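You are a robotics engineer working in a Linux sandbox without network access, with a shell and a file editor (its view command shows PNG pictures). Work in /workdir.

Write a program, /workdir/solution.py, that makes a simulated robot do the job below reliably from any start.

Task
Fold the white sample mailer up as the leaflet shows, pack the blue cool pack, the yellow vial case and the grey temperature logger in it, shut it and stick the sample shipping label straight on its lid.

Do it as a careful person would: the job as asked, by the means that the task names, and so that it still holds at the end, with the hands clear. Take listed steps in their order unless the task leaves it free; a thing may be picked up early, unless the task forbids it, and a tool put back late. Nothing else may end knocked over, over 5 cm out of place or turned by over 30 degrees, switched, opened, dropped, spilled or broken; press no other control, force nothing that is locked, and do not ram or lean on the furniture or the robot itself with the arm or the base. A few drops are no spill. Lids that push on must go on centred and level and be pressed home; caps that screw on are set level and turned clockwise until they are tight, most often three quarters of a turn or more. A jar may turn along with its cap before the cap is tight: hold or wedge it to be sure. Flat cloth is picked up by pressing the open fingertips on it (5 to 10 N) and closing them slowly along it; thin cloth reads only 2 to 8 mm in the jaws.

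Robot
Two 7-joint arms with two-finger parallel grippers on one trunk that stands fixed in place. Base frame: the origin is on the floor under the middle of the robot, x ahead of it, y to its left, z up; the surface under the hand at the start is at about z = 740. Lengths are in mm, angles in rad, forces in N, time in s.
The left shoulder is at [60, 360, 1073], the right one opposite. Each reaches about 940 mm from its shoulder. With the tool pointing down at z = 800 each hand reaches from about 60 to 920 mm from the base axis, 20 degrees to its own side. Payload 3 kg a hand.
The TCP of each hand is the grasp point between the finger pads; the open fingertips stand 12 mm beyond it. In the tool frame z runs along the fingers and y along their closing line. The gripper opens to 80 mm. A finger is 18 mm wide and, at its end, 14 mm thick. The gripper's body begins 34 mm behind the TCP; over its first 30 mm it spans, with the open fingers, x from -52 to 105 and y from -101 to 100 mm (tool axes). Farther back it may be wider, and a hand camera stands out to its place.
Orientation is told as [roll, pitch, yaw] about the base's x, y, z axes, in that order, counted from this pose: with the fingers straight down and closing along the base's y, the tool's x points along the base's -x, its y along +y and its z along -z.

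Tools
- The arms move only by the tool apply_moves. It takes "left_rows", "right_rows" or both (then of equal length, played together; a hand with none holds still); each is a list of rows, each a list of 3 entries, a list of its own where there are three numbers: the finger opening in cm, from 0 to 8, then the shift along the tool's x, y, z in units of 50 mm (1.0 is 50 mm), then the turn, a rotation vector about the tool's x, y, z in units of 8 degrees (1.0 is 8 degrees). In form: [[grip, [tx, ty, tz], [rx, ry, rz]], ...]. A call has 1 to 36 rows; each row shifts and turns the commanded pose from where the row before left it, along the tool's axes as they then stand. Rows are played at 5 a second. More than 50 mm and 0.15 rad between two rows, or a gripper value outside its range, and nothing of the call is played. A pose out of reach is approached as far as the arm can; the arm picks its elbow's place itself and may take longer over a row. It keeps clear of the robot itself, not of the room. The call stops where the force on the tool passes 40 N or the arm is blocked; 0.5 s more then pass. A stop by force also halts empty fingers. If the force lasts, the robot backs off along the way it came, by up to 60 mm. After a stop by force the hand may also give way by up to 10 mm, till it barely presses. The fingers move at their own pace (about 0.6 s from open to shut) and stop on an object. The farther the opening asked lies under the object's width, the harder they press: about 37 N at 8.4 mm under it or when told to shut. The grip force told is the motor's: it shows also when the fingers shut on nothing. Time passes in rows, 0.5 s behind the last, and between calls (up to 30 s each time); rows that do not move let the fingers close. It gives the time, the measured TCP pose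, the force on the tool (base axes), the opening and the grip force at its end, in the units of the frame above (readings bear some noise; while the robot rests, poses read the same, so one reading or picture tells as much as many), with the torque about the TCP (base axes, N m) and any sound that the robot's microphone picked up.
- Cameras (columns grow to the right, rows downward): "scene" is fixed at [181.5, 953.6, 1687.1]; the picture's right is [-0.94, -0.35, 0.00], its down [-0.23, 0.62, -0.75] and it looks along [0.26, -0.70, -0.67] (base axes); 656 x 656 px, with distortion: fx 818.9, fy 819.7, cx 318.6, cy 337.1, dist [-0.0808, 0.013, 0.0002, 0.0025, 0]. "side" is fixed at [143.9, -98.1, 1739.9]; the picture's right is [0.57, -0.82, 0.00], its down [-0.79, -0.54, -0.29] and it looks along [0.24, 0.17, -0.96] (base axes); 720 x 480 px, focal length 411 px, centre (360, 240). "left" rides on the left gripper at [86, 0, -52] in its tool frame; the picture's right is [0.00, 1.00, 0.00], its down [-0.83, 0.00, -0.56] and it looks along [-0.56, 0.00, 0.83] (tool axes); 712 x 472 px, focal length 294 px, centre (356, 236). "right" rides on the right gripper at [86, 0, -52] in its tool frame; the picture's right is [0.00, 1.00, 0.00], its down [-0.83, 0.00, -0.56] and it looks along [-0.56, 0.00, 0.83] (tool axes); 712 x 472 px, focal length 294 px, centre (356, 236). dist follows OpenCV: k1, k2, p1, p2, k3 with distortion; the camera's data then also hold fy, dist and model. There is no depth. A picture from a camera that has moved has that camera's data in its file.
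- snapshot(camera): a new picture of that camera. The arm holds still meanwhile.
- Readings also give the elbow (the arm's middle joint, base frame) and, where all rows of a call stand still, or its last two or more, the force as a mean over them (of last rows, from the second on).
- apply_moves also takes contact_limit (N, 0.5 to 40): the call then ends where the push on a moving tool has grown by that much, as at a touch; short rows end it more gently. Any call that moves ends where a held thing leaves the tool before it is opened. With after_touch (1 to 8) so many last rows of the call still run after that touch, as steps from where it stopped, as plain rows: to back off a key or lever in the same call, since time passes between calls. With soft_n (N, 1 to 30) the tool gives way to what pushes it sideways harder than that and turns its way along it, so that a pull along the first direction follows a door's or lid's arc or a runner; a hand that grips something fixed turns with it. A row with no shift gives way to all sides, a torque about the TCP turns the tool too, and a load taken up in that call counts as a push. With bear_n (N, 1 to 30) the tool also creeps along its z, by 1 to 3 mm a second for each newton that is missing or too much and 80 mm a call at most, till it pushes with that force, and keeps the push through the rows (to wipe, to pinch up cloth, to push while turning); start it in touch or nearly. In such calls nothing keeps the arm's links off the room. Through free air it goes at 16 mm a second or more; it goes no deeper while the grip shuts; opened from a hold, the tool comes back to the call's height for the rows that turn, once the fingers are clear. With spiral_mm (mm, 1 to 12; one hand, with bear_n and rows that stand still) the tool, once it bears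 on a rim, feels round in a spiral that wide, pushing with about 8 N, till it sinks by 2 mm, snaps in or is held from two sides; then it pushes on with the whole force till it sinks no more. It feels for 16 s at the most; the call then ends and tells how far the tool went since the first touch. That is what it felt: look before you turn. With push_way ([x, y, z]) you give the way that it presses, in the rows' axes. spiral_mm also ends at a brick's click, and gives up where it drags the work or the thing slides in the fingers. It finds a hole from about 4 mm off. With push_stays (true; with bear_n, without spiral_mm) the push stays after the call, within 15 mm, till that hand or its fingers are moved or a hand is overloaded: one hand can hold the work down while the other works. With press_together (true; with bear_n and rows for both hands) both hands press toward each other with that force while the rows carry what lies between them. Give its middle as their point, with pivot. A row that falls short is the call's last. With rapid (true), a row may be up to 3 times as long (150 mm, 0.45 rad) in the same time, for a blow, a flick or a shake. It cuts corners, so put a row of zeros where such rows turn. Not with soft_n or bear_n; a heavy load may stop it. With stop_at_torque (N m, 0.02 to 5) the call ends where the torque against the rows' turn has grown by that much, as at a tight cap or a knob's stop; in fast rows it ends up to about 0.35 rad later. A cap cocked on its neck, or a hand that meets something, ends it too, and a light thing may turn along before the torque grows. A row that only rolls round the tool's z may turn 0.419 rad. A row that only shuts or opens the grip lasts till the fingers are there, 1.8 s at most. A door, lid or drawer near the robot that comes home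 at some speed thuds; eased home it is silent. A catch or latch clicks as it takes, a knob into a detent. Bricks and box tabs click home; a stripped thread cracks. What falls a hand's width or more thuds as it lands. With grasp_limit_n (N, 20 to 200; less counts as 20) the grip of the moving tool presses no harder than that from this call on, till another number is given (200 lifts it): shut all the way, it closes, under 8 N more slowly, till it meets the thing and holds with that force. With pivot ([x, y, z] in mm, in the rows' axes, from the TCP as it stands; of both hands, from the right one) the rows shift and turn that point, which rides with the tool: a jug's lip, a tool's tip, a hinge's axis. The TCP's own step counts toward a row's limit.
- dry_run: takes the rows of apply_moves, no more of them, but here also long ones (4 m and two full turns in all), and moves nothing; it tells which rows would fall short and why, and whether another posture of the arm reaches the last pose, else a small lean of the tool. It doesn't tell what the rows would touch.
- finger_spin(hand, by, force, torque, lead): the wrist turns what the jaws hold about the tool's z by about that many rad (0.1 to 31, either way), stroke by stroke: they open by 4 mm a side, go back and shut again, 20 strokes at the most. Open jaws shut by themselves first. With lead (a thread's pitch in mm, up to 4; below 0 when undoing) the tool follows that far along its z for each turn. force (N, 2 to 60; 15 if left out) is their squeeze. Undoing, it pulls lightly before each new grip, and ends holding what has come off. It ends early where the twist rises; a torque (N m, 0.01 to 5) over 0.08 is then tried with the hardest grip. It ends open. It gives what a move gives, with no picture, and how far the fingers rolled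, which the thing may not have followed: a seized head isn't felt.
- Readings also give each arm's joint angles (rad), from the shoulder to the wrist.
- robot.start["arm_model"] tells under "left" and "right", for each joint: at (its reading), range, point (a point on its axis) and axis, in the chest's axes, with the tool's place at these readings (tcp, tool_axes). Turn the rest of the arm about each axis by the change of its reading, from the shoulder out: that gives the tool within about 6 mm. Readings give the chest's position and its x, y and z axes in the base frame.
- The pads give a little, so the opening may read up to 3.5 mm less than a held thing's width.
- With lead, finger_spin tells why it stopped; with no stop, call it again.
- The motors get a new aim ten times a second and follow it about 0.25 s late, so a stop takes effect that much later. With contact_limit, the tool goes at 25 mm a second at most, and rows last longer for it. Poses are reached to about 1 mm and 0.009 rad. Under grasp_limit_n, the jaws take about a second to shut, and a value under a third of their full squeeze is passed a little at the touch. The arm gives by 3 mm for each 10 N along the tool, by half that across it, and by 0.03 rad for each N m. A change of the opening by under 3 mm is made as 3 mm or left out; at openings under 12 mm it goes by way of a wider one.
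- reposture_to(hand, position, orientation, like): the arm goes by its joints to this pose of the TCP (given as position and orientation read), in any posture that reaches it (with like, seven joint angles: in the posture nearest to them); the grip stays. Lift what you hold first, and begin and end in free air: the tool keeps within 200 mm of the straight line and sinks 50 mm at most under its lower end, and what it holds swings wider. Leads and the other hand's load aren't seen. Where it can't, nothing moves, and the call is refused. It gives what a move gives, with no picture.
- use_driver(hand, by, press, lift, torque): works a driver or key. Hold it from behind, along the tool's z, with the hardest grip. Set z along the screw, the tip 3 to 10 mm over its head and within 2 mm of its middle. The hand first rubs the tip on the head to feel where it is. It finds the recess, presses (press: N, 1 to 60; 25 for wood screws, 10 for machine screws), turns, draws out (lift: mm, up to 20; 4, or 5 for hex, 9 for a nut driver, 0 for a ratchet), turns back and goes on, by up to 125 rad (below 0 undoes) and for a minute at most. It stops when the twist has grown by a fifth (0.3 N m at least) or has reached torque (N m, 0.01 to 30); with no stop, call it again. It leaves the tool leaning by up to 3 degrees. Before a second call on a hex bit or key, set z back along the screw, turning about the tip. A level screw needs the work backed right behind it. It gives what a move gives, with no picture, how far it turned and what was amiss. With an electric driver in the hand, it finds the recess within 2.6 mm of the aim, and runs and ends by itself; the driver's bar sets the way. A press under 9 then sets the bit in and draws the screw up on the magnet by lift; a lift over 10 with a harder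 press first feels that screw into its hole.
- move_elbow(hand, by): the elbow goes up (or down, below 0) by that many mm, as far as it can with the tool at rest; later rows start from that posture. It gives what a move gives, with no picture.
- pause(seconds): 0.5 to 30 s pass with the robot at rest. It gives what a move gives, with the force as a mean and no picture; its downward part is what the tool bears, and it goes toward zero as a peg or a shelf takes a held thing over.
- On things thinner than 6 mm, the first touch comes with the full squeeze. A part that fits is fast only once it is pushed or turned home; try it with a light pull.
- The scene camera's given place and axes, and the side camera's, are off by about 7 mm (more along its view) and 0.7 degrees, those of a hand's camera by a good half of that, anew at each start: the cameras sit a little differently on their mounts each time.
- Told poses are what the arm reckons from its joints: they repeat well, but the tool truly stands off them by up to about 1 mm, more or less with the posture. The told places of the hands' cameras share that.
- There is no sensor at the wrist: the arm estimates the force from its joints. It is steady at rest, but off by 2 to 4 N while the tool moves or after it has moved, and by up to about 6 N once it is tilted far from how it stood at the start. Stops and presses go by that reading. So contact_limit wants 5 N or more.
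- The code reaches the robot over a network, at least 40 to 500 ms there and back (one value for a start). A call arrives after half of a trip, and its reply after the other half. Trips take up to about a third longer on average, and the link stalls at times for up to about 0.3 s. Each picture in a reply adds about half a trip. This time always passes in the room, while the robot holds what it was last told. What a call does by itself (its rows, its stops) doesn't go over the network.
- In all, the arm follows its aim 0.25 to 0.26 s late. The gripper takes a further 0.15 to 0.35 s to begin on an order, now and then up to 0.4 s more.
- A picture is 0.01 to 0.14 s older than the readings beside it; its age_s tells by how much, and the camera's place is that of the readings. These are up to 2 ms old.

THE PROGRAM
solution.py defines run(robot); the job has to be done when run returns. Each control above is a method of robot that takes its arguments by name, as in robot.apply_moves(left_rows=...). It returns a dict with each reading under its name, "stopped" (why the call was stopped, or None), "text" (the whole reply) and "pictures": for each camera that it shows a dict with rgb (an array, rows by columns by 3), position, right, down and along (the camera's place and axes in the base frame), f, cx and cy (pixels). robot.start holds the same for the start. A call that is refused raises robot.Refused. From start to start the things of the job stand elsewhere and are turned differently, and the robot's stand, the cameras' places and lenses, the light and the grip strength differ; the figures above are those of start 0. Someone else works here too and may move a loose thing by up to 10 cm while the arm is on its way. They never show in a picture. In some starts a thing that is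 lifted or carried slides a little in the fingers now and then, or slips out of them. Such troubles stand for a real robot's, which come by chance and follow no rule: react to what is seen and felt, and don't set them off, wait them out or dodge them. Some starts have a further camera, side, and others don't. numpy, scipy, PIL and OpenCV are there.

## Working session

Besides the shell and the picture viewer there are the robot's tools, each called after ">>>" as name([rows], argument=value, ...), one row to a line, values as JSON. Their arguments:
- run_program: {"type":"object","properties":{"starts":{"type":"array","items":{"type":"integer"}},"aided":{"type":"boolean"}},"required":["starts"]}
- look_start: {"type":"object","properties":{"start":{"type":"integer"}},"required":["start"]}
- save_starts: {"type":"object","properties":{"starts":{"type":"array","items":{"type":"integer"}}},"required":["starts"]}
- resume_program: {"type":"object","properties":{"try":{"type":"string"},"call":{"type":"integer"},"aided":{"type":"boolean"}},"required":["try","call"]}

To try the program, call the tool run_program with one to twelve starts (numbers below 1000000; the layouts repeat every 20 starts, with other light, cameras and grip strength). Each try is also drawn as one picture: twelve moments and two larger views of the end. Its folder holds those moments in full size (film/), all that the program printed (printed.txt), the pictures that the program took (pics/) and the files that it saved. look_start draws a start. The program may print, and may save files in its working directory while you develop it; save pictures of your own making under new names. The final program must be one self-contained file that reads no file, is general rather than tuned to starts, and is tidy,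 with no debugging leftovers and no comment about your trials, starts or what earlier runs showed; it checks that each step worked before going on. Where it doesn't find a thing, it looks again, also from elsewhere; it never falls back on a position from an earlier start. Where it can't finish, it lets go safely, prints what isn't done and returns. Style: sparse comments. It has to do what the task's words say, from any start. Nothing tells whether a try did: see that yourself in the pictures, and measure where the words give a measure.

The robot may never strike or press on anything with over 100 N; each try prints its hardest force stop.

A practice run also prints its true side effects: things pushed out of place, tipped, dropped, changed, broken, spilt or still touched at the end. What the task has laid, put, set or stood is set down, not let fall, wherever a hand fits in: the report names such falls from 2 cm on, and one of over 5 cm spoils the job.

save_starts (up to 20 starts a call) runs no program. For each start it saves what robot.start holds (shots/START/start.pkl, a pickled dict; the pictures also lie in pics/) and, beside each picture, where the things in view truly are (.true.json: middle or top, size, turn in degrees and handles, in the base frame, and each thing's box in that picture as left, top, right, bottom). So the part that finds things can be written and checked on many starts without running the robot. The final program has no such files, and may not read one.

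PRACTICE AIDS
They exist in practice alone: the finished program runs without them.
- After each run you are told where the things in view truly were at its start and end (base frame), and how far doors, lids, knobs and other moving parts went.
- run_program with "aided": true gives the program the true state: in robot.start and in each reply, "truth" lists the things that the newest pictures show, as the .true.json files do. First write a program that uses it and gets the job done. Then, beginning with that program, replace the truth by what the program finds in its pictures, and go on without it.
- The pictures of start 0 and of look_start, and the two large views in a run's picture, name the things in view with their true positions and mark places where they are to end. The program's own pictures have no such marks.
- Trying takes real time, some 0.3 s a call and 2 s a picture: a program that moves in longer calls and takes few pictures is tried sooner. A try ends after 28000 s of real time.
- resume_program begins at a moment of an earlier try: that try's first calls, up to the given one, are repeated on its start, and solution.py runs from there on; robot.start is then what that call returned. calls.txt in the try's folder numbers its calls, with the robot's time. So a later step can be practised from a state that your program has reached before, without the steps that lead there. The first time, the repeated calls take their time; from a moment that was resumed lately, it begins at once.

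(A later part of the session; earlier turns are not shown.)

```bash
cd /workdir && cat src/cell.py src/plan.py
```

```text
MAILER = Mailer()
VANTAGES = [(x, y, heading) for heading in (0, -70) for x, y in ((600, 270), (460, 420), (440, 150), (640, 120))]


class Cell(Arms):
    """The arms, and what their cameras have shown of the bench."""

    def __init__(self, robot):
        super().__init__(robot)
        self.mount = {h: np.zeros(6) for h in HANDS}
        self.box = {'x': 520, 'y': 0, 'yaw': -90, **dict.fromkeys(MAILER.crease, 0)}
        self.places, self.locked, self.packed = {}, set(), set()
        self.edge = self.leaflet = self.feeder = self.start = self.home = None
        self.labelled = False

    def snap(self, hand):
        return View(self.robot.snapshot(camera=hand)['pictures'][hand], hand, self.opening(hand), self.mount)

    def travel(self, poses, height):
        """Up to a height, and on from there to each hand's pose."""
        up = {h: raised(self.pose(h), max(0, height - self.pose(h)[0][2])) for h in poses}
        self.go({h: [up[h], poses[h]] for h in poses})

    def overview(self, x=520, y=390, heading=0):
        self.frame(x, 0, -90)
        self.travel({h: at((SIDE[h] * y, 0, 300), sided(h, heading, 8, 180), 80) for h in HANDS}, 300)
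        return [self.snap(h) for h in HANDS]

    def seek(self, what, finder, views, enough):
        """Runs a finder on the pictures, and on new ones from other vantages till it is sure enough."""
        for vantage in [None] + VANTAGES:
            worth, state = finder(self.overview(*vantage) if vantage else views)
            if worth > enough:
                return state
        raise GiveUp(f'the {what} is nowhere to be seen')

    def survey(self):
        """Finds the blank, calibrates the hand cameras on it, and finds all else."""
        views = self.overview()
        self.box = self.seek('mailer', lambda views: locate(MAILER, self.box, views, (230, 260), np.arange(0, 360, 6), 14), views, 0.4)
        middle = placed(70 * Y, spot(self.box))
        for hand in HANDS:
            self.frame(*middle[:2], -90)
            for a in (45, -45, -135):
                self.go({hand: at((SIDE[hand] * 70 * cos(a), 70 * sin(a), 220), sided(hand, a), 80)})
                views.append(self.snap(hand))
            self.go({hand: at((SIDE[hand] * 330, -60, 300), sided(hand, 0), 80)})
        self.box = refine(MAILER, self.box, views, PLACE, (12, 9, 5, 3, 2, 2), self.mount)
        if min(merit(MAILER, self.box, [view]) for view in views[2:]) < 0.55:
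            self.mount = {h: np.zeros(6) for h in HANDS}
            raise Trouble('the pictures of the blank disagree')
        self.edge = self.seek('bench edge', lambda views: locate(BENCH, dict(x=380, y=0, yaw=-90), views, (190, 0), (-3, 0, 3), 4), views[:2], 0.4)['x']
        behind = dict(x=self.edge + 450, y=0, yaw=-90)
        self.leaflet = self.seek('leaflet', lambda views: locate(LEAFLET, behind, views, (120, 300), range(-8, 9, 4), 10), views, 0.33)
        self.feeder = self.seek('label', lambda views: discover(FEEDER, views, self.edge), views, 0.55)
        for name in ITEMS:
            self.find(name, views)

    def find(self, name, views):
        self.places[name] = self.seek(name, lambda views: discover(ITEMS[name], views, self.edge), views, 0.72)

    def look(self, *creases):
        """Looks at the mailer from both sides, measures its place and these creases, and works in its frame."""
        x, y, yaw = spot(self.box)
        self.frame(max(x, 425), y, yaw if abs(wrap(yaw + 90)) < 12 else -90)
        self.travel({h: at((SIDE[h] * 135, -20, 200), sided(h, -20, 20, -20), 80) for h in HANDS}, 200)
        self.box = self.measure([self.snap(h) for h in HANDS], creases)
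        self.frame(*spot(self.box))

    def glance(self, hand):
        """Makes sure on the way down that the mailer still lies where it did."""
        self.sync(hand)
        self.snap(hand)

    def retreat(self):
        """Lets go of the card and draws both hands back."""
        for hand in HANDS:
            p, R, grip = self.pose(hand)
            if p[2] < 200:
                grip = max(grip, min(self.opening(hand) + 16, 80))
                self.attempt({hand: (p, R, grip)}, wait=3)
                self.attempt({hand: [(p + 12 * Z * (p[2] > 0), R, grip), (p + 12 * Z - 60 * R[:, 2], R, grip)]}, 40)
                self.attempt({hand: raised(self.pose(hand), max(0, 220 - self.pose(hand)[0][2]))}, 100)


class Block(NamedTuple):
    middle: np.ndarray
    axes: np.ndarray
    half: np.ndarray


def block(place, *ranges, lean=0):
    low, high = vec(*ranges).T
    return Block(placed(rot(X, lean) @ (low + high) / 2, place), rot(Z, place[2]) @ rot(X, lean), (high - low) / 2)


def cloud(*boxes):
    return np.vstack([np.stack(np.meshgrid(*[span(a, b, 13) for a, b in ranges]), -1).reshape(-1, 3) for ranges in boxes])


def room(points, blocks):
    """The least distance from the points to the blocks, below zero if they overlap."""
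    gaps = [np.abs((points - b.middle) @ b.axes) - b.half for b in blocks]
    return min((np.linalg.norm(np.maximum(d, 0), axis=1) + np.minimum(d.max(1), 0)).min() for d in gaps)


PALM = cloud(((-30, 30), (-101, 101), (-112, -34)), ((-52, -30), (-16, 16), (-79, -45)),
             ((30, 106), (-12, 12), (-80, -50)), ((-60, 60), (-60, 60), (-250, -112)))
BLANK = [((-217, 217), (-58, 58), (0, 3)), ((-143, 143), (-114, 217), (0, 3)), ((-78, 78), (217, 276), (0, 3))]
STANDING = ((-135, 135), (-60, 100), (0, 225))


def hand_room(pose, place, blocks):
    p, R, grip = pose
    fingers = cloud(*[((-9, 9), (s * grip / 2, s * (grip / 2 + 15)), (-34, TIP)) for s in (-1, 1)])
    return room(placed(p + np.vstack([PALM, fingers]) @ R.T, place), blocks)


def fixtures(cell):
    feeder = spot(cell.feeder)
    return [block(feeder, (-60, 60), (-17, 102), (0, 76)), block(feeder, (-36, 36), (-41, 0), (70, 80)),
            block(spot(cell.leaflet), (-215, 215), (-3, 40), (0, 300), lean=-26.6)]


def loose(cell, but=None):
    return [block(spot(place), *ITEMS[name].ranges) for name, place in cell.places.items() if name != but and name not in cell.packed]


def choose_places(cell):
    """Where the blank is to hang over the edge and where the box is to stand, with room for the hands beside the feeder."""
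    near = cell.edge + 82
    far = max(near, min(cell.edge + 165, 530))
    feeder = placed(cloud(FEEDER.ranges, ((-35, 35), (-40, 0), (75, 75))), spot(cell.feeder))
    for y in range(-20, 300, 5):
        cell.start, cell.home = (near, y, -90), (far, y, -90)
        sweeps = [block(cell.start, (0, 303), (-60, 45), (0, 90)), block(cell.start, (0, 235), (-120, 280), (0, 90)),
                  block(cell.home, (0, 372), (-42, 26), (0, 90)), block(cell.home, (0, 302), (-120, 230), (0, 90))]
        if room(feeder, sweeps) > 12:
            return


def route(cell):
    """The stages that slide the blank to its start: the notch that the right hand takes, and the places passed."""
    (x, y, yaw), stages, blocks = spot(cell.box), [], fixtures(cell)
    while True:
        turn, options = wrap(cell.start[2] - yaw), []
        for su, sv in ((1, 1), (1, -1), (-1, 1), (-1, -1)):
            skew = wrap(yaw + np.degrees(np.arctan2(-58.5 * sv, -143 * su)) - 90)
            part = np.clip(skew + turn, -70, 70) - skew
            if abs(skew) > 74:
                continue
            a, b = (max(cell.start[0], cell.edge + 22 + 154 * abs(sin(s))) for s in (skew, skew + part))
            places = [(x + (a - x) * t, y + (cell.start[1] - y) * t, yaw) for t in (0, 0.5)]
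            places += [(a + (b - a) * t, cell.start[1], yaw + part * t) for t in span(0, 1, 8 / max(abs(part), 8))]
            cost, headings = 5 * abs(turn - part) + 0.2 * abs(skew), {}
            for hand, s in SIDE.items():
                def trouble(heading):
                    gap = min(hand_room(notch((s * su, s * sv), heading, 6, 0), place, blocks) for place in places[::2])
                    return 10 * max(0, 20 - gap) + max(30, abs(wrap(yaw + part / 2 + heading - 180 - 30 * s)))
                headings[hand] = min((0, 90, 180, 270), key=trouble)
                cost += trouble(headings[hand])
            options.append((cost, (su, sv), headings, places))
        stages.append(min(options, key=lambda option: option[0])[1:])
        x, y, yaw = stages[-1][-1][-1]
        if abs(wrap(cell.start[2] - yaw)) < 1 or len(stages) > 3:
            return stages


def notch(corner, heading, out, z):
    """Shut fingers in the notch between an ear and a side wall, their lowest corner against the card."""
    su, sv = corner
    R = tool(heading, 12, np.degrees(np.arctan2(-sv, -su)))
    x, y, _ = np.sign(R.T @ vec(-su, -sv, 0))
    return at((su * (143 + out), sv * (58.5 + out), z), R, 0, 9 * x, 14 * y)


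def slide_blank(cell):
    """Cages the flat blank between two opposite notches and slides it through one stage."""
    corner, headings, places = route(cell)[0]

    def cage(out, z):
        return {h: notch(s * vec(*corner), headings[h], out, z) for h, s in SIDE.items()}

    def shifted(pose, x, y, yaw):
        return turned(pose, 0 * Z, Z, yaw - cell.yaw, cell.local((x, y, TABLE)))

    cell.go({h: [cage(25, 200)[h], cage(6, 110)[h]] for h in HANDS})
    for hand in HANDS:
        cell.glance(hand)
    cell.go(cage(6, 6), 120)
    cell.go(cage(6, -2.5), 6)
    cell.go(cage(0, -1.5), 10)
    cell.box.update(zip(('x', 'y', 'yaw'), places[-1]))
    cell.go({h: [shifted(pose, *place) for place in places[1:]] for h, pose in cage(0, -1.5).items()}, 40, 12)
    cell.frame(*places[-1])
    cell.go(cage(5, 0), 20)
    cell.go(cage(5, 150))


def work_area(cell):
    """What the blank and the fingers will sweep at the height of the items."""
    passed = [place for *_, places in route(cell) for place in places]
    return [block(cell.start, (-232, 232), (-120, 300), (0, 25)), block(cell.start, (0, 295), (-20, 20), (0, 25)),
            *[block(place, *ranges) for place in passed for ranges in BLANK + [((-185, 185), (-100, 100), (0, 25))]]]
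```

```bash
cd /workdir && cat src/fold.py src/pack.py
```

```text
def hold_down(cell, hand, place, R, grip, newtons):
    cell.go({hand: foot((*place, 70), R, grip)})
    cell.glance(hand)
    cell.go({hand: foot((*place, 9), R, grip)}, 100)
    cell.go({hand: foot((*place, 2), R, grip)}, 10)
    cell.bear(hand, newtons)


def wall_top(hand, out, z, grip):
    """Fingers lying from the side over the top of that side's wall or ears."""
    return at((SIDE[hand] * (EAR_U + out), 0, z), sided(hand, 180, 80, 0), grip, x=-9)


class Pinch:
    """One hand's hold on the front wall."""

    def __init__(self, cell, hand, u=58, lean=27):
        self.cell, self.hand, self.rest = cell, hand, cell.box['front']
        self.grasp = vec(SIDE[hand] * u, -HINGE_V, 48), sided(hand, 0, lean, 0), 0
        around = self.pose(self.rest, 40)
        cell.go({hand: moved(around, 0, -35, 90)})
        cell.glance(hand)
        cell.go({hand: [raised(around, 35), around]}, 100)
        cell.go({hand: self.pose(self.rest)}, wait=3, grasp_limit_n=25)
        if cell.opening(hand) < 1.2:
            raise Trouble('the fingers missed the front wall')

    def pose(self, wall, grip=0):
        return gripping(turned(self.grasp, vec(0, -HINGE_V, CARD), X, 90 - wall), grip)

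    def steady(self):
        self.cell.go({self.hand: [self.grasp, raised(self.grasp, -4)]}, 10, 15)

    def release(self):
        around = self.pose(self.rest, 30)
        self.cell.go({self.hand: self.pose(self.rest)}, 20, 15)
        self.cell.go({self.hand: around}, wait=3)
        self.cell.go({self.hand: [raised(around, 32), moved(around, 0, -35, 100)]})


def aside(hand, heading=0):
    return at((SIDE[hand] * 280, -20, 210), sided(hand, heading), 80)


def fold_front(cell):
    """Scoops up the front wall, which hangs over the bench's edge."""
    R = tool(90, 42, -90)

    def under(v, z):
        return at((-44, v, z), R, 0, x=9)

    def pushing(a):
        return against(vec(-44, -HINGE_V - 36 * cos(a), CARD + 36 * sin(a)), vec(0, -sin(a), -cos(a)), R, overlap=22)

    cell.go({'left': at((-200, 0, 170), tool(90), 0), 'right': at((170, 30, 170), tool(90), 80)})
    cell.go({'left': [under(-115, 100), under(-120, 10), under(-112, -28), under(-95, -28)]}, 120)
    hold_down(cell, 'right', (25, 15), tool(90, 22, 90), 80, 22)
    cell.go({'left': [pushing(a) for a in (0, 10, 20, 30, 45, 60, 75, 90, 105, 120, 128, 139)]}, 30)
    cell.robot.pause(seconds=9)
    cell.go({'left': [pushing(a) for a in (115, 95, 70)] + [at((-120, -100, 110), R, 0)]}, 60)
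    cell.ease('right')


def lift_back(cell):
    """Breaks the back crease by lifting the base while the back wall is held flat."""
    R = tool(90, 22, 90)
    cell.go({'right': [at((170, 60, 170), tool(90), 0), foot((70, 98, 70), R, 0)], 'left': at((-190, -40, 170), tool(180), 40)})
    pinch = Pinch(cell, 'left')
    cell.go({'right': foot((70, 98, 9), R, 0)}, 100)
    cell.go({'right': foot((70, 98, 2), R, 0)}, 10)
    cell.bear('right', 16)

    def lifted(*angles):
        return [moved(pinch.pose(pinch.rest + 0.7 * a), 0, 113 * (1 - cos(a)), 113 * sin(a)) for a in angles]

    cell.go({'left': lifted(10, 20, 30, 40, 50, 60, 70, 78, 86)}, 50)
    cell.robot.pause(seconds=9)
    cell.go({'left': lifted(72, 60, 46)}, 50)
    held = cell.pose('right')
    cell.go({'right': [raised(held, 27), moved(held, 60, 10, 87), moved(held, 190, -20, 157)]}, 100)
    cell.sync('right')
    cell.go({'left': lifted(34, 22, 10, 0)}, 50)
    pinch.release()


def fold_back(cell):
    lean, u, start = 72, 101, cell.box['back'] - 5

    def pushing(a, out=0):
        r = np.interp(a, (35, 90), (132, 118))
        point = vec(-u - out, HINGE_V + r * cos(a), CARD + r * sin(a))
        return against(point, vec(0, sin(a), -cos(a)), tool(0, lean, 180), overlap=(131 - u) / sin(lean))

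    cell.go({'left': at((-260, 60, 220), tool(-90), 0)})
    hold_down(cell, 'right', (168, 0), tool(0, 24, 0), 76, 17)
    cell.go({'left': [raised(pushing(start, 50), 110), pushing(start, 35), pushing(start)]}, 150)
    cell.go({'left': [pushing(a) for a in span(start, 142, 14)[1:]]}, 50)
    cell.robot.pause(seconds=9)
    cell.go({'left': [pushing(a) for a in (120, 100, 80)] + [pushing(80, 50)]}, 80)
    cell.go({'left': at((-250, 20, 200), tool(-90), 40)})
    cell.ease('right')


def carry(cell, goal):
    """Draws the mailer over the bench by its front wall."""
    cell.go({'left': aside('left')})
    pinch = Pinch(cell, 'right')
    cell.go({'right': raised(pinch.pose(pinch.rest), 2)}, 10)
    cell.frame(*goal)
    cell.go({'right': raised(pinch.pose(pinch.rest), 2)}, 60, 15)
    pinch.release()


def fold_ears(cell, hand):
    s = SIDE[hand]

    def back(a, out=0):
        turn = np.clip(a, 0, 90)
        R = sided(hand, -turn, np.interp(a, (35, 90), (25, 10)), -turn)
        point = vec(s * EAR_U, HINGE_V + 4, np.interp(a, (40, 90), (16, 28))) + (np.interp(a, (40, 90), (44, 38)) + out) * vec(s * cos(a), -sin(a), 0)
        return against(point, vec(s * sin(a), cos(a), 0), R, 80, finger=-vec(s * sin(turn), cos(turn), 0))

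    def front(a):
        point = vec(s * (EAR_U + 37 * cos(a)), 37 * sin(a) - HINGE_V, 28)
        return against(point, vec(s * sin(a), -cos(a), 0), sided(hand, 0, 15, 0), 80, finger=Y)

    cell.go({hand: aside(hand)})
    pinch = Pinch(cell, OTHER[hand])
    pinch.steady()
    if cell.box[hand + ' back ear'] < EAR_REST:
        cell.go({hand: [raised(back(-15, 40), 110), back(-15, 35), back(-15)]}, 120)
        cell.go({hand: [back(a) for a in range(0, 151, 15)]}, 40)
        cell.robot.pause(seconds=9)
        cell.go({hand: [back(a) for a in (130, 110, 90)] + [raised(back(80), 10), raised(back(80, 30), 60)]}, 60)
    if cell.box[hand + ' front ear'] < EAR_REST:
        cell.go({hand: [raised(front(-15), 70), front(-15)]}, 120)
        cell.go({hand: [front(a) for a in (*range(0, 136, 15), 145)]}, 40)
        cell.robot.pause(seconds=9)
        cell.go({hand: [front(a) for a in (125, 105, 85, 65)] + [raised(front(65), 110)]}, 80)
    cell.go({hand: aside(hand)})
    pinch.release()


def crease_side(cell, hand):
    """Breaks a side's crease by tipping the mailer over it, so that a finger gets under that wall."""
    s, holder = SIDE[hand], OTHER[hand]
    cell.go({hand: at((s * 380, -20, 260), tool(-90), 80)})
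    pinch = Pinch(cell, holder)

    def tipped(*angles):
        return [turned(pinch.grasp, vec(s * HINGE_U, 0, CARD), s * Y, a, (-s * 0.8 * a, 0, min(a, 2))) for a in angles]

    cell.go({holder: tipped(0, 10, 20, 30, 40, 50, 60)}, 60, 25)
    cell.robot.pause(seconds=4)
    cell.go({holder: tipped(45, 30, 15, 0)}, 60, 25)
    pinch.release()


def hold_ears(cell, hand):
    """Presses one side's ears level, which stands the front and back walls upright."""
    cell.go({hand: [wall_top(hand, 90, 150, 80), wall_top(hand, -6, 80, 80)]})
    cell.sync(hand)
    cell.go({hand: wall_top(hand, -6, 56, 80)}, 20)
    cell.go({hand: [wall_top(hand, -6, z, gap) for z, gap in zip(span(55, 50, 0.6), span(76, 44, 3.6))]}, 6)
    cell.bear(hand, 14)


def roll_side(cell, hand):
    """Raises a side wall, rolls it over the ears and squeezes it till its tabs click into the base."""
    s, holder, R = SIDE[hand], OTHER[hand], tool(-90)

    def raising(a, out=0):
        return at((s * (HINGE_U + 121 * cos(a) + 8.5 + out), -8, 121 * sin(a) - 12), R, 80, y=-47 * np.sign(R[0, 1]) * s)

    def rolling(a):
        root = vec(s * (HINGE_U - 6.9 * sin(a / 2)), -8, 59.5 + 6.9 * cos(a / 2))
        return against(root + 40 * vec(-s * sin(a), 0, cos(a)), vec(s * cos(a), 0, sin(a)), R, 80, finger=-s * X)

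    def astride(gap, z, grip=None):
        return vec(s * (96.5 - gap / 2), -8, z), R, gap if grip is None else grip

    cell.go({hand: aside(hand, -90)})
    pinch = Pinch(cell, holder) if holder in cell.locked else None
    pinch.steady() if pinch else hold_ears(cell, holder)
    cell.go({hand: raised(raising(21, 8), 90)})
    cell.sync(hand)
    cell.go({hand: raising(21, 8)})
    cell.go({hand: [raising(a) for a in (21, 45, 60, 75, 90)]}, 50)
    cell.go({hand: [rolling(a) for a in (*range(0, 136, 15), 145)]}, 40)
    (u, _, z), before = cell.pose(hand)[0], cell.clicks
    cell.go({hand: [(vec(u + s * (gap / 2 - 40), -8, z), R, gap) for gap in span(80, 136.5 - s * u, 5)]}, 12)
    for k in range(3):
        for squeeze in ((36, 30), (24, 32), (10, 34, 0), (10, 27, 0), (10, 21, 0), (10, 21, 18), (10, 16, 18))[2 * (k > 0):]:
            cell.attempt({hand: astride(*squeeze)}, 8, wait=4, grasp_limit_n=200)
        if cell.clicks > before:
            cell.locked.add(hand)
            break
    cell.go({hand: astride(10, 34, 30)}, 15, wait=3)
    cell.go({hand: [astride(10, 99, 30), aside(hand, -90)]})
    if pinch:
        pinch.release()
    else:
        cell.ease(holder)
        cell.go({holder: wall_top(holder, 90, 150, 44)})


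AHEAD = 14
SLOTS = {'cool pack': (-1, -16), 'vial case': (1, 24), 'logger': (0, 4)}


class Grasp(NamedTuple):
    cost: float
    gap: float
    hand: str
    pose: tuple
    width: float


def backed(pose, by):
    return pose[0] - by * pose[1][:, 2], pose[1], pose[2]


def strain(hand, pose, place):
    """How far an arm is from being at ease in a pose that is told in a thing's frame."""
    x, y, _ = placed(backed(pose, 210)[0], place)
    distance, heading = np.hypot(x - 60, y + 360 * SIDE[hand]), place[2] + split(pose[1], hand)[3]
    return (max(0, distance - 700) + 4 * max(0, distance - 775, 335 - distance)
            + max(0, abs(wrap(heading - 180 - 30 * SIDE[hand])) - 60) + 0.2 * max(0, SIDE[hand] * y))


def grasps(name, place, blocks, plain):
    """The ways to take an item that keep clear of the blocks, best first; the plain ones suit packing."""
    length, width, _ = np.ptp(ITEMS[name].ranges, axis=1)
    ways = [(heading, 0, AHEAD, width) for heading in (0, 180)]
    if not plain:
        for lean in (0, 14, 25, -15, -30, -42):
            ways += [(heading, lean, ahead, width) for heading in (0, 180) for ahead in (AHEAD, 0)]
            ways += [(heading, lean, 0, length) for heading in (90, 270) if length < 73]
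    found = []
    for heading, lean, ahead, across in ways:
        pose = foot((ahead * cos(heading), ahead * sin(heading), 7 - abs(lean) / 10), tool(heading, lean, heading), min(80, across + 24))
        gap = min(hand_room(backed(pose, by), place, blocks) for by in (0, 45))
        cost = 6 * max(0, 20 - gap) + abs(lean) + 40 * (across > width)
        found += [Grasp(cost + strain(hand, pose, place), gap, hand, pose, across) for hand in HANDS if gap > 4]
    return sorted(found, key=lambda grasp: grasp.cost)


def descent(pose):
    return [raised(backed(pose, 100), 120), backed(pose, 100), pose]


def take(cell, name, grasp):
    """Looks at an item from close by and grips it; the work frame is then the item's."""
    hand, pose, before = grasp.hand, grasp.pose, cell.places[name]
    cell.frame(*spot(before))
    cell.travel({hand: descent(pose)[0]}, 240)
    cell.go({hand: gripping(descent(pose)[1], 80)})
    cell.sync(hand)
    worth, now = locate(ITEMS[name], before, [cell.snap(hand)], (15, 15), (-8, 0, 8), 5)
    if worth < 0.6 or np.hypot(now['x'] - before['x'], now['y'] - before['y']) > 12:
        raise Trouble(f'the {name} is not where it was')
    cell.places[name] = now
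    cell.frame(*spot(now))
    cell.go({hand: backed(pose, 35)}, 120)
    cell.go({hand: pose}, 50)
    cell.go({hand: gripping(pose, 0)}, wait=4, grasp_limit_n=25)
    if abs(cell.opening(hand) + 1 - grasp.width) > 5:
        raise Trouble(f'the fingers missed the {name}')


def bring(cell, grasp, path, speed):
    cell.go({grasp.hand: [gripping(pose, 0) for pose in path]}, speed, loaded=True)
    if cell.opening(grasp.hand) < grasp.width - 8:
        raise Trouble('the item slipped out of the fingers')


def clear_of_box(cell, grasp):
    other = OTHER[grasp.hand]
    cell.frame(*spot(cell.box)[:2], -90)
    cell.travel({other: at((SIDE[other] * 330, -40, 260), sided(other, -90), 80)}, 240)


def around(cell, name):
    """What a hand that goes for an item has to keep clear of."""
    return fixtures(cell) + loose(cell, name) + ([block(spot(cell.box), *STANDING)] if cell.locked else [])


def suits(cell, name, place, area, margin):
    """Whether an item at this place is out of the way, and can later be taken for packing."""
    others = fixtures(cell) + loose(cell, name) + [block(cell.home, *STANDING)]
    return room(placed(cloud(ITEMS[name].ranges), place), area) > margin and any(
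        grasp.gap > margin and grasp.cost < 150 for grasp in grasps(name, place, others, True))


def set_aside(cell, name, area):
    """Moves an item to the nearest spot that suits it."""
    x, y, yaw = spot(cell.places[name])
    blocks, shape = around(cell, name), cloud(ITEMS[name].ranges)
    spots = [(a, b, yaw) for a in np.arange(cell.edge + 65, cell.edge + 400, 20) for b in np.arange(-480, 521, 20)]
    spots.sort(key=lambda p: np.hypot(p[0] - x, p[1] - y) + 2 * max(0, abs(p[1]) - 420))
    good = (p for p in spots if room(placed(shape, p), blocks) > 24 and suits(cell, name, p, area, 20))
    for goal in islice(good, 12):
        for grasp in grasps(name, (x, y, yaw), blocks, False)[:8]:
            cell.frame(x, y, yaw)
            there = moved(grasp.pose, *cell.local((*goal[:2], TABLE)))
            if hand_room(grasp.pose, goal, blocks) < 10 or strain(grasp.hand, grasp.pose, goal) > 150:
                continue
            if not cell.reaches(grasp.hand, [*descent(grasp.pose), raised(there, 80), there]):
                continue
            between = [(x + (goal[0] - x) * t, y + (goal[1] - y) * t, yaw) for t in span(0, 1, 0.1)]
            low = all(min(hand_room(raised(grasp.pose, 26), p, blocks), room(placed(shape + 26 * Z, p), blocks)) > 4 for p in between)
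            clear_of_box(cell, grasp)
            take(cell, name, grasp)
            there, lift = moved(grasp.pose, *cell.local((*goal[:2], TABLE))), 28 if low else 85
            bring(cell, grasp, [raised(grasp.pose, lift), raised(there, lift), raised(there, 8)], 100)
            cell.places[name].update(x=goal[0], y=goal[1])
            cell.attempt({grasp.hand: gripping(there, 0)}, 20, contact_limit=12)
            cell.go({grasp.hand: gripping(cell.pose(grasp.hand), grasp.pose[2])}, wait=3)
            cell.go({grasp.hand: [backed(there, 45), raised(backed(there, 45), 170)]})
            return
    raise GiveUp(f'there is no way to move the {name}')


def in_the_way(cell):
    area = work_area(cell)
    return [name for name, place in cell.places.items() if not suits(cell, name, spot(place), area, 7)]


def clear_bench(cell):
    for _ in ITEMS:
        names = in_the_way(cell)
        if names:
            free = lambda name: min((g.cost for g in grasps(name, spot(cell.places[name]), around(cell, name), False)), default=np.inf)
            set_aside(cell, min(names, key=free), work_area(cell))


def pack(cell, name):
    """Lays an item across the floor; those at the sides go in tilted, so that the hand clears the walls."""
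    side, u = SLOTS[name]
    cell.frame(*spot(cell.places[name]))
    usable = (g for g in grasps(name, spot(cell.places[name]), around(cell, name), True) if cell.reaches(g.hand, descent(g.pose)))
    grasp = next(usable, None)
    if grasp is None:
        set_aside(cell, name, [block(spot(cell.box), *STANDING)])
        return pack(cell, name)
    hand, width = grasp.hand, grasp.width + 1.5
    clear_of_box(cell, grasp)
    take(cell, name, grasp)
    bring(cell, grasp, [raised(grasp.pose, 86)], 80)
    cell.frame(*spot(cell.box))
    if side:
        edge = vec(u, 0, 4.5)
        down = turned(at(edge + (side * width / 2, -AHEAD, 7), tool(-90), 0), edge, -side * Y, 19)
    else:
        down = at((u, -AHEAD, 22.5), tool(-90), 0)
    over = moved(down, -side * 10, -10, 92 - down[0][2] + TIP)
    (u, v, z), R, _ = cell.pose(hand)
    wide = np.sign(u) * max(abs(u), 265) if v > -40 else u
    bring(cell, grasp, [(vec(wide, v, z), R, 0), (vec(wide, -35, z), tool(-90), 0), (over[0] - 10 * Y, tool(-90), 0), over], 120)
    bring(cell, grasp, [moved(down, -side * 6, 0, 15)], 60)
    cell.attempt({hand: down}, 20, contact_limit=12)
    cell.go({hand: gripping(cell.pose(hand), width + 7)}, wait=3)
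    cell.go({hand: gripping(over, width + 7)}, 60)
    cell.go({hand: at((0, -15, 125), tool(-90), 80)})
    cell.snap(hand)
    cell.packed.add(name)
    cell.go({hand: at((SIDE[hand] * 60, -70, 200), tool(-90), 80)})
```

```bash
cd /workdir && cat src/lid.py src/label.py src/job.py src/dev.py
```

```text
LID_HINGE = vec(0, HINGE_V, 59.5)


def astride_lid(hand, gap, grip=None):
    """Fingers from the side, the rear one flat behind the upright lid."""
    return at((SIDE[hand] * 56, HINGE_V + 2.5 - gap / 2, 104), sided(hand, 180, 78, 0), gap if grip is None else grip)


def bend_wing(cell, hand):
    """Sweeps a wing in against the lid and leaves the fingers astride both. Returns the other hand's pinch."""
    s, R = SIDE[hand], astride_lid(hand, 80)[1]

    def pushing(a):
        point = vec(s * 82, HINGE_V, 104) + np.interp(a, (45, 110), (36, 32)) * vec(s * cos(a), -sin(a), 0)
        return against(point, vec(s * sin(a), cos(a), 0), R, 80, finger=-Y)

    cell.go({hand: aside(hand, -90), OTHER[hand]: at((-s * 200, -60, 200), sided(OTHER[hand], 0), 40)})
    pinch = Pinch(cell, OTHER[hand], 23, 5)
    pinch.steady()
    cell.go({hand: moved(pushing(-25), s * 45, 0, 130)})
    cell.sync(hand)
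    cell.go({hand: [moved(pushing(-25), s * 40, 0, 0), pushing(-25)]}, 150)
    cell.go({hand: [pushing(a) for a in (-10, *range(0, 136, 15), 145)]}, 40)
    gap = HINGE_V + 42.5 - cell.pose(hand)[0][1]
    cell.go({hand: [moved(astride_lid(hand, k), 0, k - gap, 0) for k in span(80, gap, 8)]}, 25)
    return pinch


def leave_wing(cell, hand):
    pose = moved(astride_lid(hand, 70), 0, 4, 0)
    cell.go({hand: pose}, 35)
    cell.go({hand: [moved(pose, SIDE[hand] * 50, 0, 0), moved(pose, SIDE[hand] * 120, 0, 30)]}, 60)


def fold_right_wing(cell):
    pinch = bend_wing(cell, 'right')
    cell.go({'right': astride_lid('right', 14)}, 10)
    cell.robot.pause(seconds=8)
    leave_wing(cell, 'right')
    pinch.release()


def fold_left_wing_and_tuck(cell):
    """The left hand folds its wing, and holds the lid by it while the right hand folds the tuck flap."""
    def pushing(a):
        return against(vec(30, HINGE_V - 35 * sin(a), 169.5 + 35 * cos(a)), vec(0, cos(a), sin(a)), tool(0), 80, finger=-Y)

    bend_wing(cell, 'left').release()
    cell.go({'right': [moved(pushing(-20), 60, -120, 60), raised(pushing(-20), 50), pushing(-20), pushing(-5)]})
    cell.attempt({'left': astride_lid('left', 7, 0)}, 15, wait=1, grasp_limit_n=25)
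    cell.go({'right': [pushing(a) for a in (15, 30, 45, 60, 75, 90, 105, 115)]}, 50)
    cell.go({'left': astride_lid('left', 20), 'right': [raised(pushing(115), 25), raised(pushing(115), 90)]}, 80)
    leave_wing(cell, 'left')
    cell.go({'right': at((150, -60, 260), tool(0), 80)})


def shut_lid(cell):
    """Tips the lid forward, squeezes its flap under it to pass behind the front wall, and presses it home."""
    def axes(a):
        return vec(0, -sin(a), cos(a)), vec(0, cos(a), sin(a))

    def pushing(a, gap, r, lean=0):
        (up, out), R = axes(a), tool(0, lean, -90)
        return at(LID_HINGE + r * up + CARD * out, R, gap, y=np.sign(R[1, 1]) * gap / 2)

    def tucking(a, tuck, reach, lean=25):
        (up, out), (down, ahead), R = axes(a), axes(a + tuck), tool(0, lean, -90)
        front = 110 * up + reach * down + CARD * ahead
        gap = (CARD - front @ out) / (axes(lean)[1] @ out)
        return at(LID_HINGE + front, R, gap, y=-np.sign(R[1, 1]) * gap / 2)

    start = cell.box['lid'] + cell.box['back'] - 90
    cell.go({'left': [wall_top('left', 90, 150, 60), wall_top('left', 0, 72, 60)], 'right': at((150, -60, 260), tool(0), 80)})
    cell.go({'left': wall_top('left', 0, 60, 60)}, 12)
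    cell.bear('left', 16)
    cell.go({'right': raised(pushing(start - 8, 80, 97), 80)})
    cell.sync('right')
    cell.go({'right': pushing(start - 8, 80, 97)}, 100)
    cell.go({'right': [pushing(a, 80, 97) for a in span(start, 56, 12)]}, 40)
    cell.go({'right': [pushing(56, gap, 97) for gap in (70, 60, 50, 44)]}, 25)
    for stage in ((56, 65, 34, 0), (56, 80, 34, 8), (56, 95, 34, 16), (57, 116, 34), (62, 117, 33), (67, 113, 31), (72, 105, 27)):
        cell.attempt({'right': tucking(*stage)}, 20)
    cell.attempt({'right': pushing(73, 70, 85, 25)}, 30)
    for stage in ((78, 70, 88, 16), (84, 70, 90, 10), (90, 70, 92, 10), (92, 70, 94, 10)):
        cell.attempt({'right': pushing(*stage)}, 15)
    cell.attempt({'right': raised(pushing(90, 70, 96, 10), -7)}, 10)
    cell.robot.pause(seconds=9)
    cell.ease('right', 30)
    cell.ease('left')
    cell.go({'left': wall_top('left', 90, 150, 60), 'right': raised(cell.pose('right'), 100)}, 100)


LABEL_U, LID_TOP = 20, 61
SLANT = tool(0, 58, -90)


def label_pose(u, v, z, grip=0):
    return at((u, v, z), SLANT, grip)


def peel_label(cell):
    """Pinches the label's free end and draws it off the feeder."""
    cell.frame(*spot(cell.box))
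    cell.travel({'left': aside('left', -90)}, 200)
    cell.frame(*spot(cell.feeder))
    cell.travel({'right': at((0, -20, 190), tool(-90), 80)}, 200)
    cell.sync('right')
    worth, cell.feeder = locate(FEEDER, cell.feeder, [cell.snap('right')], (105, 105), range(-30, 31, 6))
    if worth < 0.55:
        raise GiveUp('the label is no longer on its feeder')
    cell.frame(*spot(cell.feeder))
    cell.go({'right': [at((0, -70, 210), tool(0), 30), label_pose(0, -70, 130, 30), label_pose(0, -55, 95, 30)]})
    cell.sync('right')
    cell.go({'right': label_pose(0, -27, 79, 30)}, 40)
    cell.go({'right': label_pose(0, -27, 83)}, wait=4, grasp_limit_n=25)
    cell.go({'right': [label_pose(0, -40, 90), label_pose(0, -86, 125), label_pose(0, -95, 150)]}, 40, loaded=True)


def stick_label(cell):
    def laying(v, z, grip=0):
        return label_pose(LABEL_U, v, LID_TOP + z, grip)

    def pinning(u, z):
        return foot((u, 26, z), tool(-30, 55, 150), 0)

    peel_label(cell)
    cell.frame(*spot(cell.box))
    cell.go({'right': label_pose(160, -22, 135), 'left': at((60, 10, 235), tool(180), 80)}, 100, loaded=True)
    cell.snap('left')
    cell.go({'left': [at((-120, 10, 235), tool(180), 0), pinning(-150, 150)], 'right': [cell.pose('right'), laying(-22, 80)]}, 120, loaded=True)
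    cell.go({'right': [laying(*p) for p in ((-19, 45), (-20, 38), (-23, 28), (-25, 20), (-26, 15))]}, 30, loaded=True)
    cell.go({'left': [pinning(-30, 90), pinning(LABEL_U, 72)]}, 100)
    cell.go({'left': pinning(LABEL_U, LID_TOP + 1)}, 12)
    cell.bear('left', 9)
    cell.go({'right': laying(-26, 18, 12)}, wait=3)
    cell.attempt({'right': [laying(v, z, 12) for v, z in ((-32, 19), (-42, 19), (-60, 22))]}, 20)
    cell.go({'right': [laying(-80, 60, 12), at((200, -40, 200), tool(0), 0)]}, 100)
    cell.ease('left')
    cell.go({'left': [pinning(-100, 150), aside('left', -90)]})
    cell.labelled = True
    for v in (12, -8, -28, 30):
        for grip in (0, 36):
            cell.go({'right': at((LABEL_U, v, LID_TOP + 8), tool(-90), grip)}, 120, wait=2)
            cell.go({'right': at((LABEL_U, v, LID_TOP - 4), tool(-90), grip)}, 15, wait=2)
            cell.go({'right': at((LABEL_U, v, LID_TOP + 8), tool(-90), grip)}, 40)


EAR_REST = 68


class Step(NamedTuple):
    name: str
    act: Callable
    done: Callable
    creases: tuple = ()
    at_home: bool = True


def off(cell, place, mm, degrees):
    x, y, yaw = spot(cell.box)
    return np.hypot(x - place[0], y - place[1]) > mm or abs(wrap(yaw - place[2])) > degrees


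def place_blank(cell):
    clear_bench(cell)
    cell.look()
    slide_blank(cell)


def job():
    def past(**angles):
        return lambda cell: all(cell.box[name.replace('_', ' ')] > angle for name, angle in angles.items())

    yield Step('placing the blank', place_blank, lambda cell: not off(cell, cell.start, 5, 2.5) and not in_the_way(cell), (), False)
    yield Step('folding the front wall', fold_front, past(front=65), ('front',), False)
    yield Step('creasing the back wall', lift_back, past(back=22), ('front', 'back'), False)
    yield Step('folding the back wall', fold_back, past(back=58), ('back', 'lid', 'tuck'), False)
    for hand in HANDS:
        ears = f'{hand} back ear', f'{hand} front ear'
        yield Step(f'folding the {hand} ears', partial(fold_ears, hand=hand), past(**dict.fromkeys(ears, EAR_REST)), ('front', 'back', *ears))
    for hand in HANDS[::-1]:
        side = f'{hand} wall', f'{hand} top', f'{hand} inner'
        yield Step(f'creasing the {hand} wall', partial(crease_side, hand=hand), past(**{side[0]: 15}), ('front', 'back', side[0]))
        yield Step(f'locking the {hand} wall', partial(roll_side, hand=hand), lambda cell, hand=hand: hand in cell.locked, ('front', 'back', *side))
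    for name in ITEMS:
        yield Step(f'packing the {name}', partial(pack, name=name), lambda cell, name=name: name in cell.packed)
    yield Step('folding the right wing', fold_right_wing, past(right_wing=85), ('lid', 'right wing'))
    yield Step('folding the left wing and the tuck flap', fold_left_wing_and_tuck, past(left_wing=85, tuck=40), ('lid', 'left wing', 'tuck'))
    yield Step('shutting the lid', shut_lid, past(lid=86), ('lid',))
    yield Step('sticking the label on', stick_label, lambda cell: cell.labelled, ('lid',), False)


def achieve(cell, step):
    for attempt in range(TRIES):
        if step.done(cell):
            return
        try:
            if step.at_home and off(cell, cell.home, 20, 7):
                carry(cell, cell.home)
                cell.look('front')
            step.act(cell)
        except Trouble as why:
            print(f'{step.name}: {why}')
            cell.retreat()
        cell.look(*step.creases)
    if not step.done(cell):
        raise GiveUp(f'it failed {TRIES} times')


TRIES = 4


# ---- development only ----
import sys as _sys, time as _time, pickle as _pickle, traceback as _tb
np.set_printoptions(precision=1, suppress=True, linewidth=200)
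_log = open('log.txt', 'w'); _sf = open('states.pkl', 'wb'); RESUME = None; STOP = None; STUB = True; _print = print
def print(*a):
    _log.write(' '.join(str(x) for x in a) + '\n'); _log.flush()
TN = {'front': 'front wall', 'back': 'back wall', 'lid': 'lid', 'tuck': 'tuck flap'}
for _h in HANDS:
    TN.update({f'{_h} {a}': f'{_h} {b}' for a, b in (('front ear', 'front ear'), ('back ear', 'back ear'), ('wall', 'outer wall'), ('top', 'wall top'), ('inner', 'inner wall'), ('wing', 'lid wing'))})
IN = {'cool pack': 'blue cool pack', 'vial case': 'yellow vial case', 'logger': 'grey temperature logger', 'label': 'sample shipping label'}
KEEP = 'aim grip pushes origin axes yaw mount box places locked packed edge leaflet feeder start home labelled clicks'.split()
def _stack():
    f = _sys._getframe(); o = []
    while f: o.append((f.f_code.co_name, f.f_lineno)); f = f.f_back
    return [x for x in o if x[0] not in ('_stack', 'call', 'go', 'attempt', 'show', 'snap', '<listcomp>', 'travel', 'bring', '<dictcomp>', '<genexpr>')]
class Spy:
    def __init__(s, robot):
        s.r = robot; s.start = robot.start; s.Refused = robot.Refused; s.T = {}; s.n = 0; s.upd(s.start); s.last = s.start; s.step = 'survey'
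    def upd(s, st):
        s.fresh = set()
        for t in st.get('truth', []):
            n = t['name'].replace('white sample mailer ', ''); s.T[n] = t; s.fresh.add(n)
    def __getattr__(s, name):
        def call(**kw):
            c = s.cell; st = getattr(s.r, name)(**kw); s.n += 1
            if name == 'dry_run':
                if 'short by' in st['text']: print('  dry', s.n, ' '.join(st['text'].split())[:150])
                return st
            s.upd(st)
            if 'clock' in st: s.last = st
            if name == 'snapshot':
                _pickle.dump(dict(pic={k: {**v, 'rgb': cv2.imencode('.png', v['rgb'])[1]} for k, v in st['pictures'].items()}, truth=s.T, fresh=s.fresh, stack=[x[0] for x in _stack()], step=s.step, mount=c.mount, box=c.box, locked=c.locked, frame=(*c.origin[:2], c.yaw), read={k: v for k, v in s.last.items() if k.startswith(HANDS)}), open(f'shot{s.n:04d}.pkl', 'wb'))
                return st
            txt = [l for l in st['text'].split('\n') if l and not l.startswith(('clock', 'left_', 'right_', 'chest', 'left joints allow', 'right joints allow', 'stops so far'))]
            if txt: print('  !', s.n, ' / '.join(t.replace('(the readings are from after the stop); the commanded pose is now the measured one', '').replace('out of reach, approached as far as the arm can', 'OOR')[:200] for t in txt))
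            show(c, [h for h in HANDS if h + '_rows' in kw])
            return st
        return call
def show(c, hands):
    s = c.robot; o = f"[{s.n} t={s.last['clock']:.0f} %s:%d]" % _stack()[0]
    for h in HANDS:
        p, F = c.local(s.last[h + '_position']), c.axes.T @ s.last[h + '_force']
        if h in hands or np.linalg.norm(F) > 6:
            o += f" {h[0]}{p} e{p - c.pose(h)[0]} F{F.round().astype(int)} g{s.last[h + '_opening']:.0f}"
    m = s.T.get('white sample mailer')
    if m: o += f" | box {c.local(m['centre'])} y{wrap(m['yaw'] - c.yaw):.1f} t{m['tilt']} "
    ab = lambda n: ''.join(w[0] for w in n.split())
    print(o + ' '.join(f"{ab(n)}={t['now']:.0f}" for n, t in sorted(s.T.items()) if 'now' in t and n in s.fresh and abs(t['now']) > 0.9))
def true_box(c):
    T = c.robot.T; m = T['white sample mailer']
    return dict(x=m['centre'][0], y=m['centre'][1], yaw=m['yaw'], **{n: T[t]['now'] if t in T else 0 for n, t in TN.items()})
def stub(c, views, creases):
    box = true_box(c); print('  = box', vec(*spot(box)), ' '.join(f'{n}={box[n]:.0f}' for n in creases)); return box
def things(c, tag):
    T = c.robot.T
    if T: print('  #', tag, *[f"{n}: {c.local(T[t]['centre'])} y{wrap(T[t]['yaw'] - c.yaw):.0f} t{T[t]['tilt']}" for n, t in IN.items() if t in T])
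def run(robot):
    if STUB: Cell.measure = stub
    spy = Spy(robot); cell = spy.cell = Cell(spy); steps = list(job())
    try:
        if RESUME:
            state = _pickle.loads(RESUME); cell.__dict__.update(state['cell']); spy.n = state['n']; spy.T = {**state['T'], **spy.T}; steps = steps[state['k']:]
        else:
            cell.survey(); choose_places(cell)
            print('SURVEY', cell.edge, vec(*spot(cell.box)), 'start', vec(*cell.start), 'home', vec(*cell.home), 'mount', *cell.mount.values())
        for step in steps:
            k = [s.name for s in job()].index(step.name); spy.step = step.name
            if k == STOP: break
            _pickle.dump(dict(k=k, n=spy.n, T=spy.T, cell={a: getattr(cell, a) for a in KEEP}), _sf); _sf.flush()
            print(f'STEP {k} {step.name} call {spy.n}'); achieve(cell, step)
            if 'pack' in step.name or 'label' in step.name or k == 0: things(cell, 'after')
        print('DONE'); _print('DONE')
    except (Trouble, GiveUp) as e: print('GIVEUP', spy.step, e); _print('GIVEUP', spy.step, e)
    except Exception: print(_tb.format_exc()); _print(_tb.format_exc()[-600:])
```

```bash
cd /workdir && cat probe.py && cat t5.py && cat lg.sh last.sh res.py && cat data.py && ls runs | tail -20
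```

```text
class Rec(Cell):
    def attempt(s,paths,speed=200,turn=40,**k):
        paths={h:[p] if isinstance(p,tuple) else p for h,p in paths.items()}; line=[x for x in _stack() if x[0] not in ('bear','ease')][0]
        for h,st in s.steps(paths,500,80).items():
            for p,R,g in st:
                if not s.rec[h] or np.linalg.norm(p-s.rec[h][-1][0])+200*Rotation.from_matrix(R.T@s.rec[h][-1][1]).magnitude()>35: s.rec[h].append((p,R,line))
            s.aim[h]=st[-1][:2]; s.grip[h]=st[-1][2]
        s.clicks+=1
    def opening(s,h): return 3
    def sync(s,h): pass
    glance=snap=sync
class NoPause:
    def __init__(s,r): s.start=r.start
    def pause(s,**k): pass
def view(c,x,y):
    c.frame(max(x,425),y,-90); return {h:at((SIDE[h]*135,-20,200),sided(h,-20,20,-20),80) for h in HANDS}
def run(robot):
    real=Arms(robot)
    for (x,y),codes in PROBES:
        for h in HANDS:
            V=view(real,x,y); real.attempt({OTHER[h]:at((-SIDE[h]*400,60,330),sided(OTHER[h],0),80)}); why=real.attempt({h:V[h]})
            if why: print(x,y,h,'view',why[:60])
            for code in codes:
                c=Rec(NoPause(robot)); c.rec={g:[] for g in HANDS}; c.go(view(c,x,y)); c.rec={g:[] for g in HANDS}; c.frame(x,y,-90)
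                c.box.update(x=x,y=y,yaw=-90,front=80,back=35); exec(code,globals(),{'c':c}); rec=c.rec[h]
                if not rec: continue
                rec=[rec[k] for k in sorted(set(np.linspace(0,len(rec)-1,36).round().astype(int)))]; (p,R),rows=real.aim[h],[]
                for q,Q,_ in rec: rows.append([8.0,list(R.T@(q-p)/50),list(Rotation.from_matrix(R.T@Q).as_rotvec()/np.radians(8))]); p,R=q,Q
                try: t=robot.dry_run(**{h+'_rows':rows})['text']
                except robot.Refused as e: print(code,'refused',str(e)[:80]); continue
                m=re.findall(r'row (\d+): ([^;(]*)[^\n]*?short by ([\d.]+) mm(?: and ([\d.]+))?',t)
                if m: print(x,y,h[0],code[-34:],'|',*[f"{rec[int(a)-1][2][0][:6]}:{rec[int(a)-1][2][1]} {w.replace(' at its end','').replace('joint ','j')[:28]}{float(d):.0f}/{r};" for a,w,d,r in m[:4]],len(m))
                elif 'short' in t: print(code,t[:200])
A=["fold_front(c)","lift_back(c)","fold_back(c)","carry(c,(c.origin[0]+83,c.origin[1]+67,-90))"]
B=["fold_ears(c,'left')","fold_ears(c,'right')","crease_side(c,'right')","roll_side(c,'right')","crease_side(c,'left')","c.locked.add('right');roll_side(c,'left')","fold_right_wing(c)","fold_left_wing_and_tuck(c)","c.box['back']=90;shut_lid(c)","peel_label=None;globals().update(peel_label=lambda c:0);stick_label(c)"]
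PROBES=[((332,63),A),((332,8),A),((382,43),A),((382,-20),A),((432,-20),A),((482,113),A),((532,-20),A),((415,130),B),((415,75),B),((465,45),B),((530,180),B),((530,-20),B)]
# offline planner check on all layouts
import sys,time,os
from lay import truth
src=open('solution.py').read().split('# ---- development only')[0]; exec(src)
np.set_printoptions(precision=0,suppress=True,linewidth=200)
edges=[300,450,350,450,400,300,400,250,400,400,300,350,250,350,300,400,400,300,400,350]
IN={'cool pack':'blue cool pack','vial case':'yellow vial case','logger':'grey temperature logger'}
tp=lambda t: dict(x=t['centre'][0],y=t['centre'][1],yaw=t['yaw'])
class R0: start={'left_position':[450,200,950],'right_position':[450,-200,950],'left_orientation':[0,0,0],'right_orientation':[0,0,0],'left_opening':80,'right_opening':80}
class C(Cell):
    def reaches(s,h,p): return True
    def attempt(s,*a,**k): pass
def take(cell,name,g):
    cell.frame(*spot(cell.places[name])); cell.note=f"{name[:4]} {g.hand[0]} c{g.cost:.0f} w{g.width:.0f} lean{np.degrees(np.arccos(-g.pose[1][2,2])):.0f} {vec(*spot(cell.places[name]))[:2]}"
def bring(cell,g,path,v): print('     ',cell.note,'->',(cell.origin+cell.axes@(path[1][0]-g.pose[0]))[:2],'lift',round(path[0][0][2]-g.pose[0][2]))
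for s in eval(sys.argv[1]):
    T=truth(s); c=C(R0); c.edge=edges[s]; c.box.update(tp(T['white sample mailer'])); c.feeder=tp(T['sample shipping label']); c.leaflet=dict(x=c.edge+(476 if s==16 else 450),y=0,yaw=-90)
    c.places={n:tp(T[t]) for n,t in IN.items()}; t0=time.time(); choose_places(c)
    print(s,vec(*c.start),vec(*c.home),[(k,list(h.values()),vec(*p[-1])) for k,h,p in route(c)],in_the_way(c))
    try: clear_bench(c)
    except GiveUp as e: print('   GIVEUP',e)
    if in_the_way(c) or time.time()-t0>6: print('    left',in_the_way(c),f'{time.time()-t0:.0f}s')
# usage: lg.sh run keep-regex [angles to keep]
f=$(ls -d /workdir/runs/$1*)/log.txt
python3 - "$f" "$2" "$3" <<'PY'
import sys,re
keep=sys.argv[3].split()
for l in open(sys.argv[1]):
    l=re.sub(r' +',' ',l.rstrip()).replace('[ ','[').replace(' ]',']')
    m=re.match(r' ?(?:\[|! )(\d+)',l); n=int(m[1]) if m else globals().get('n',0)
    sel=sys.argv[2]
    if re.fullmatch(r'\d+-\d+',sel):
        a,b=map(int,sel.split('-'))
        if not a<=n<=b: continue
    elif not re.search(sel,l): continue
    if keep: l=re.sub(r' ([a-z]+)=-?\d+',lambda m:m[0] if m[1] in keep else '',l)
    if 'E' not in keep: l=re.sub(r' e\[[^\]]*\]','',l)
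    l=re.sub(r'(\d)\.0?(?=[ \]])',r'\1',l)
    print(l[:200])
PY
cd /workdir; d=$(ls -d runs/* | tail -1); cat $d/log.txt | sed 's/  */ /g;s/\[ /[/g;s/ \]/]/g'; tail -5 $d/printed.txt
import sys,pickle,glob
f=open(glob.glob(f'runs/{sys.argv[1]}*')[0]+'/states.pkl','rb')
while True:
    s=pickle.load(f)
    if s['k']==int(sys.argv[2]): break
open('solution.py','a').write(f'\nRESUME={pickle.dumps(s)!r}\n'); print('resume at call',s['n'])
import pickle,glob,cv2,numpy as np
def load(f):
    d=pickle.load(open(f,'rb'))
    for k,p in d['pic'].items(): p['rgb']=cv2.imdecode(p['rgb'],1); d['cam']=k; d['p']=p
    d['file']=f; return d
def shots(run): return [load(f) for f in sorted(glob.glob(f'/workdir/runs/{run}*/shot*.pkl'))]
045_start11
045_start14
045_start17
045_start31
046_start11
046_start31
046_start51
047_start11
048_start11
049_start11
050_start11
051_start0
051_start12
051_start16
051_start25
051_start3
051_start4
051_start7
051_start9
052_start3
```

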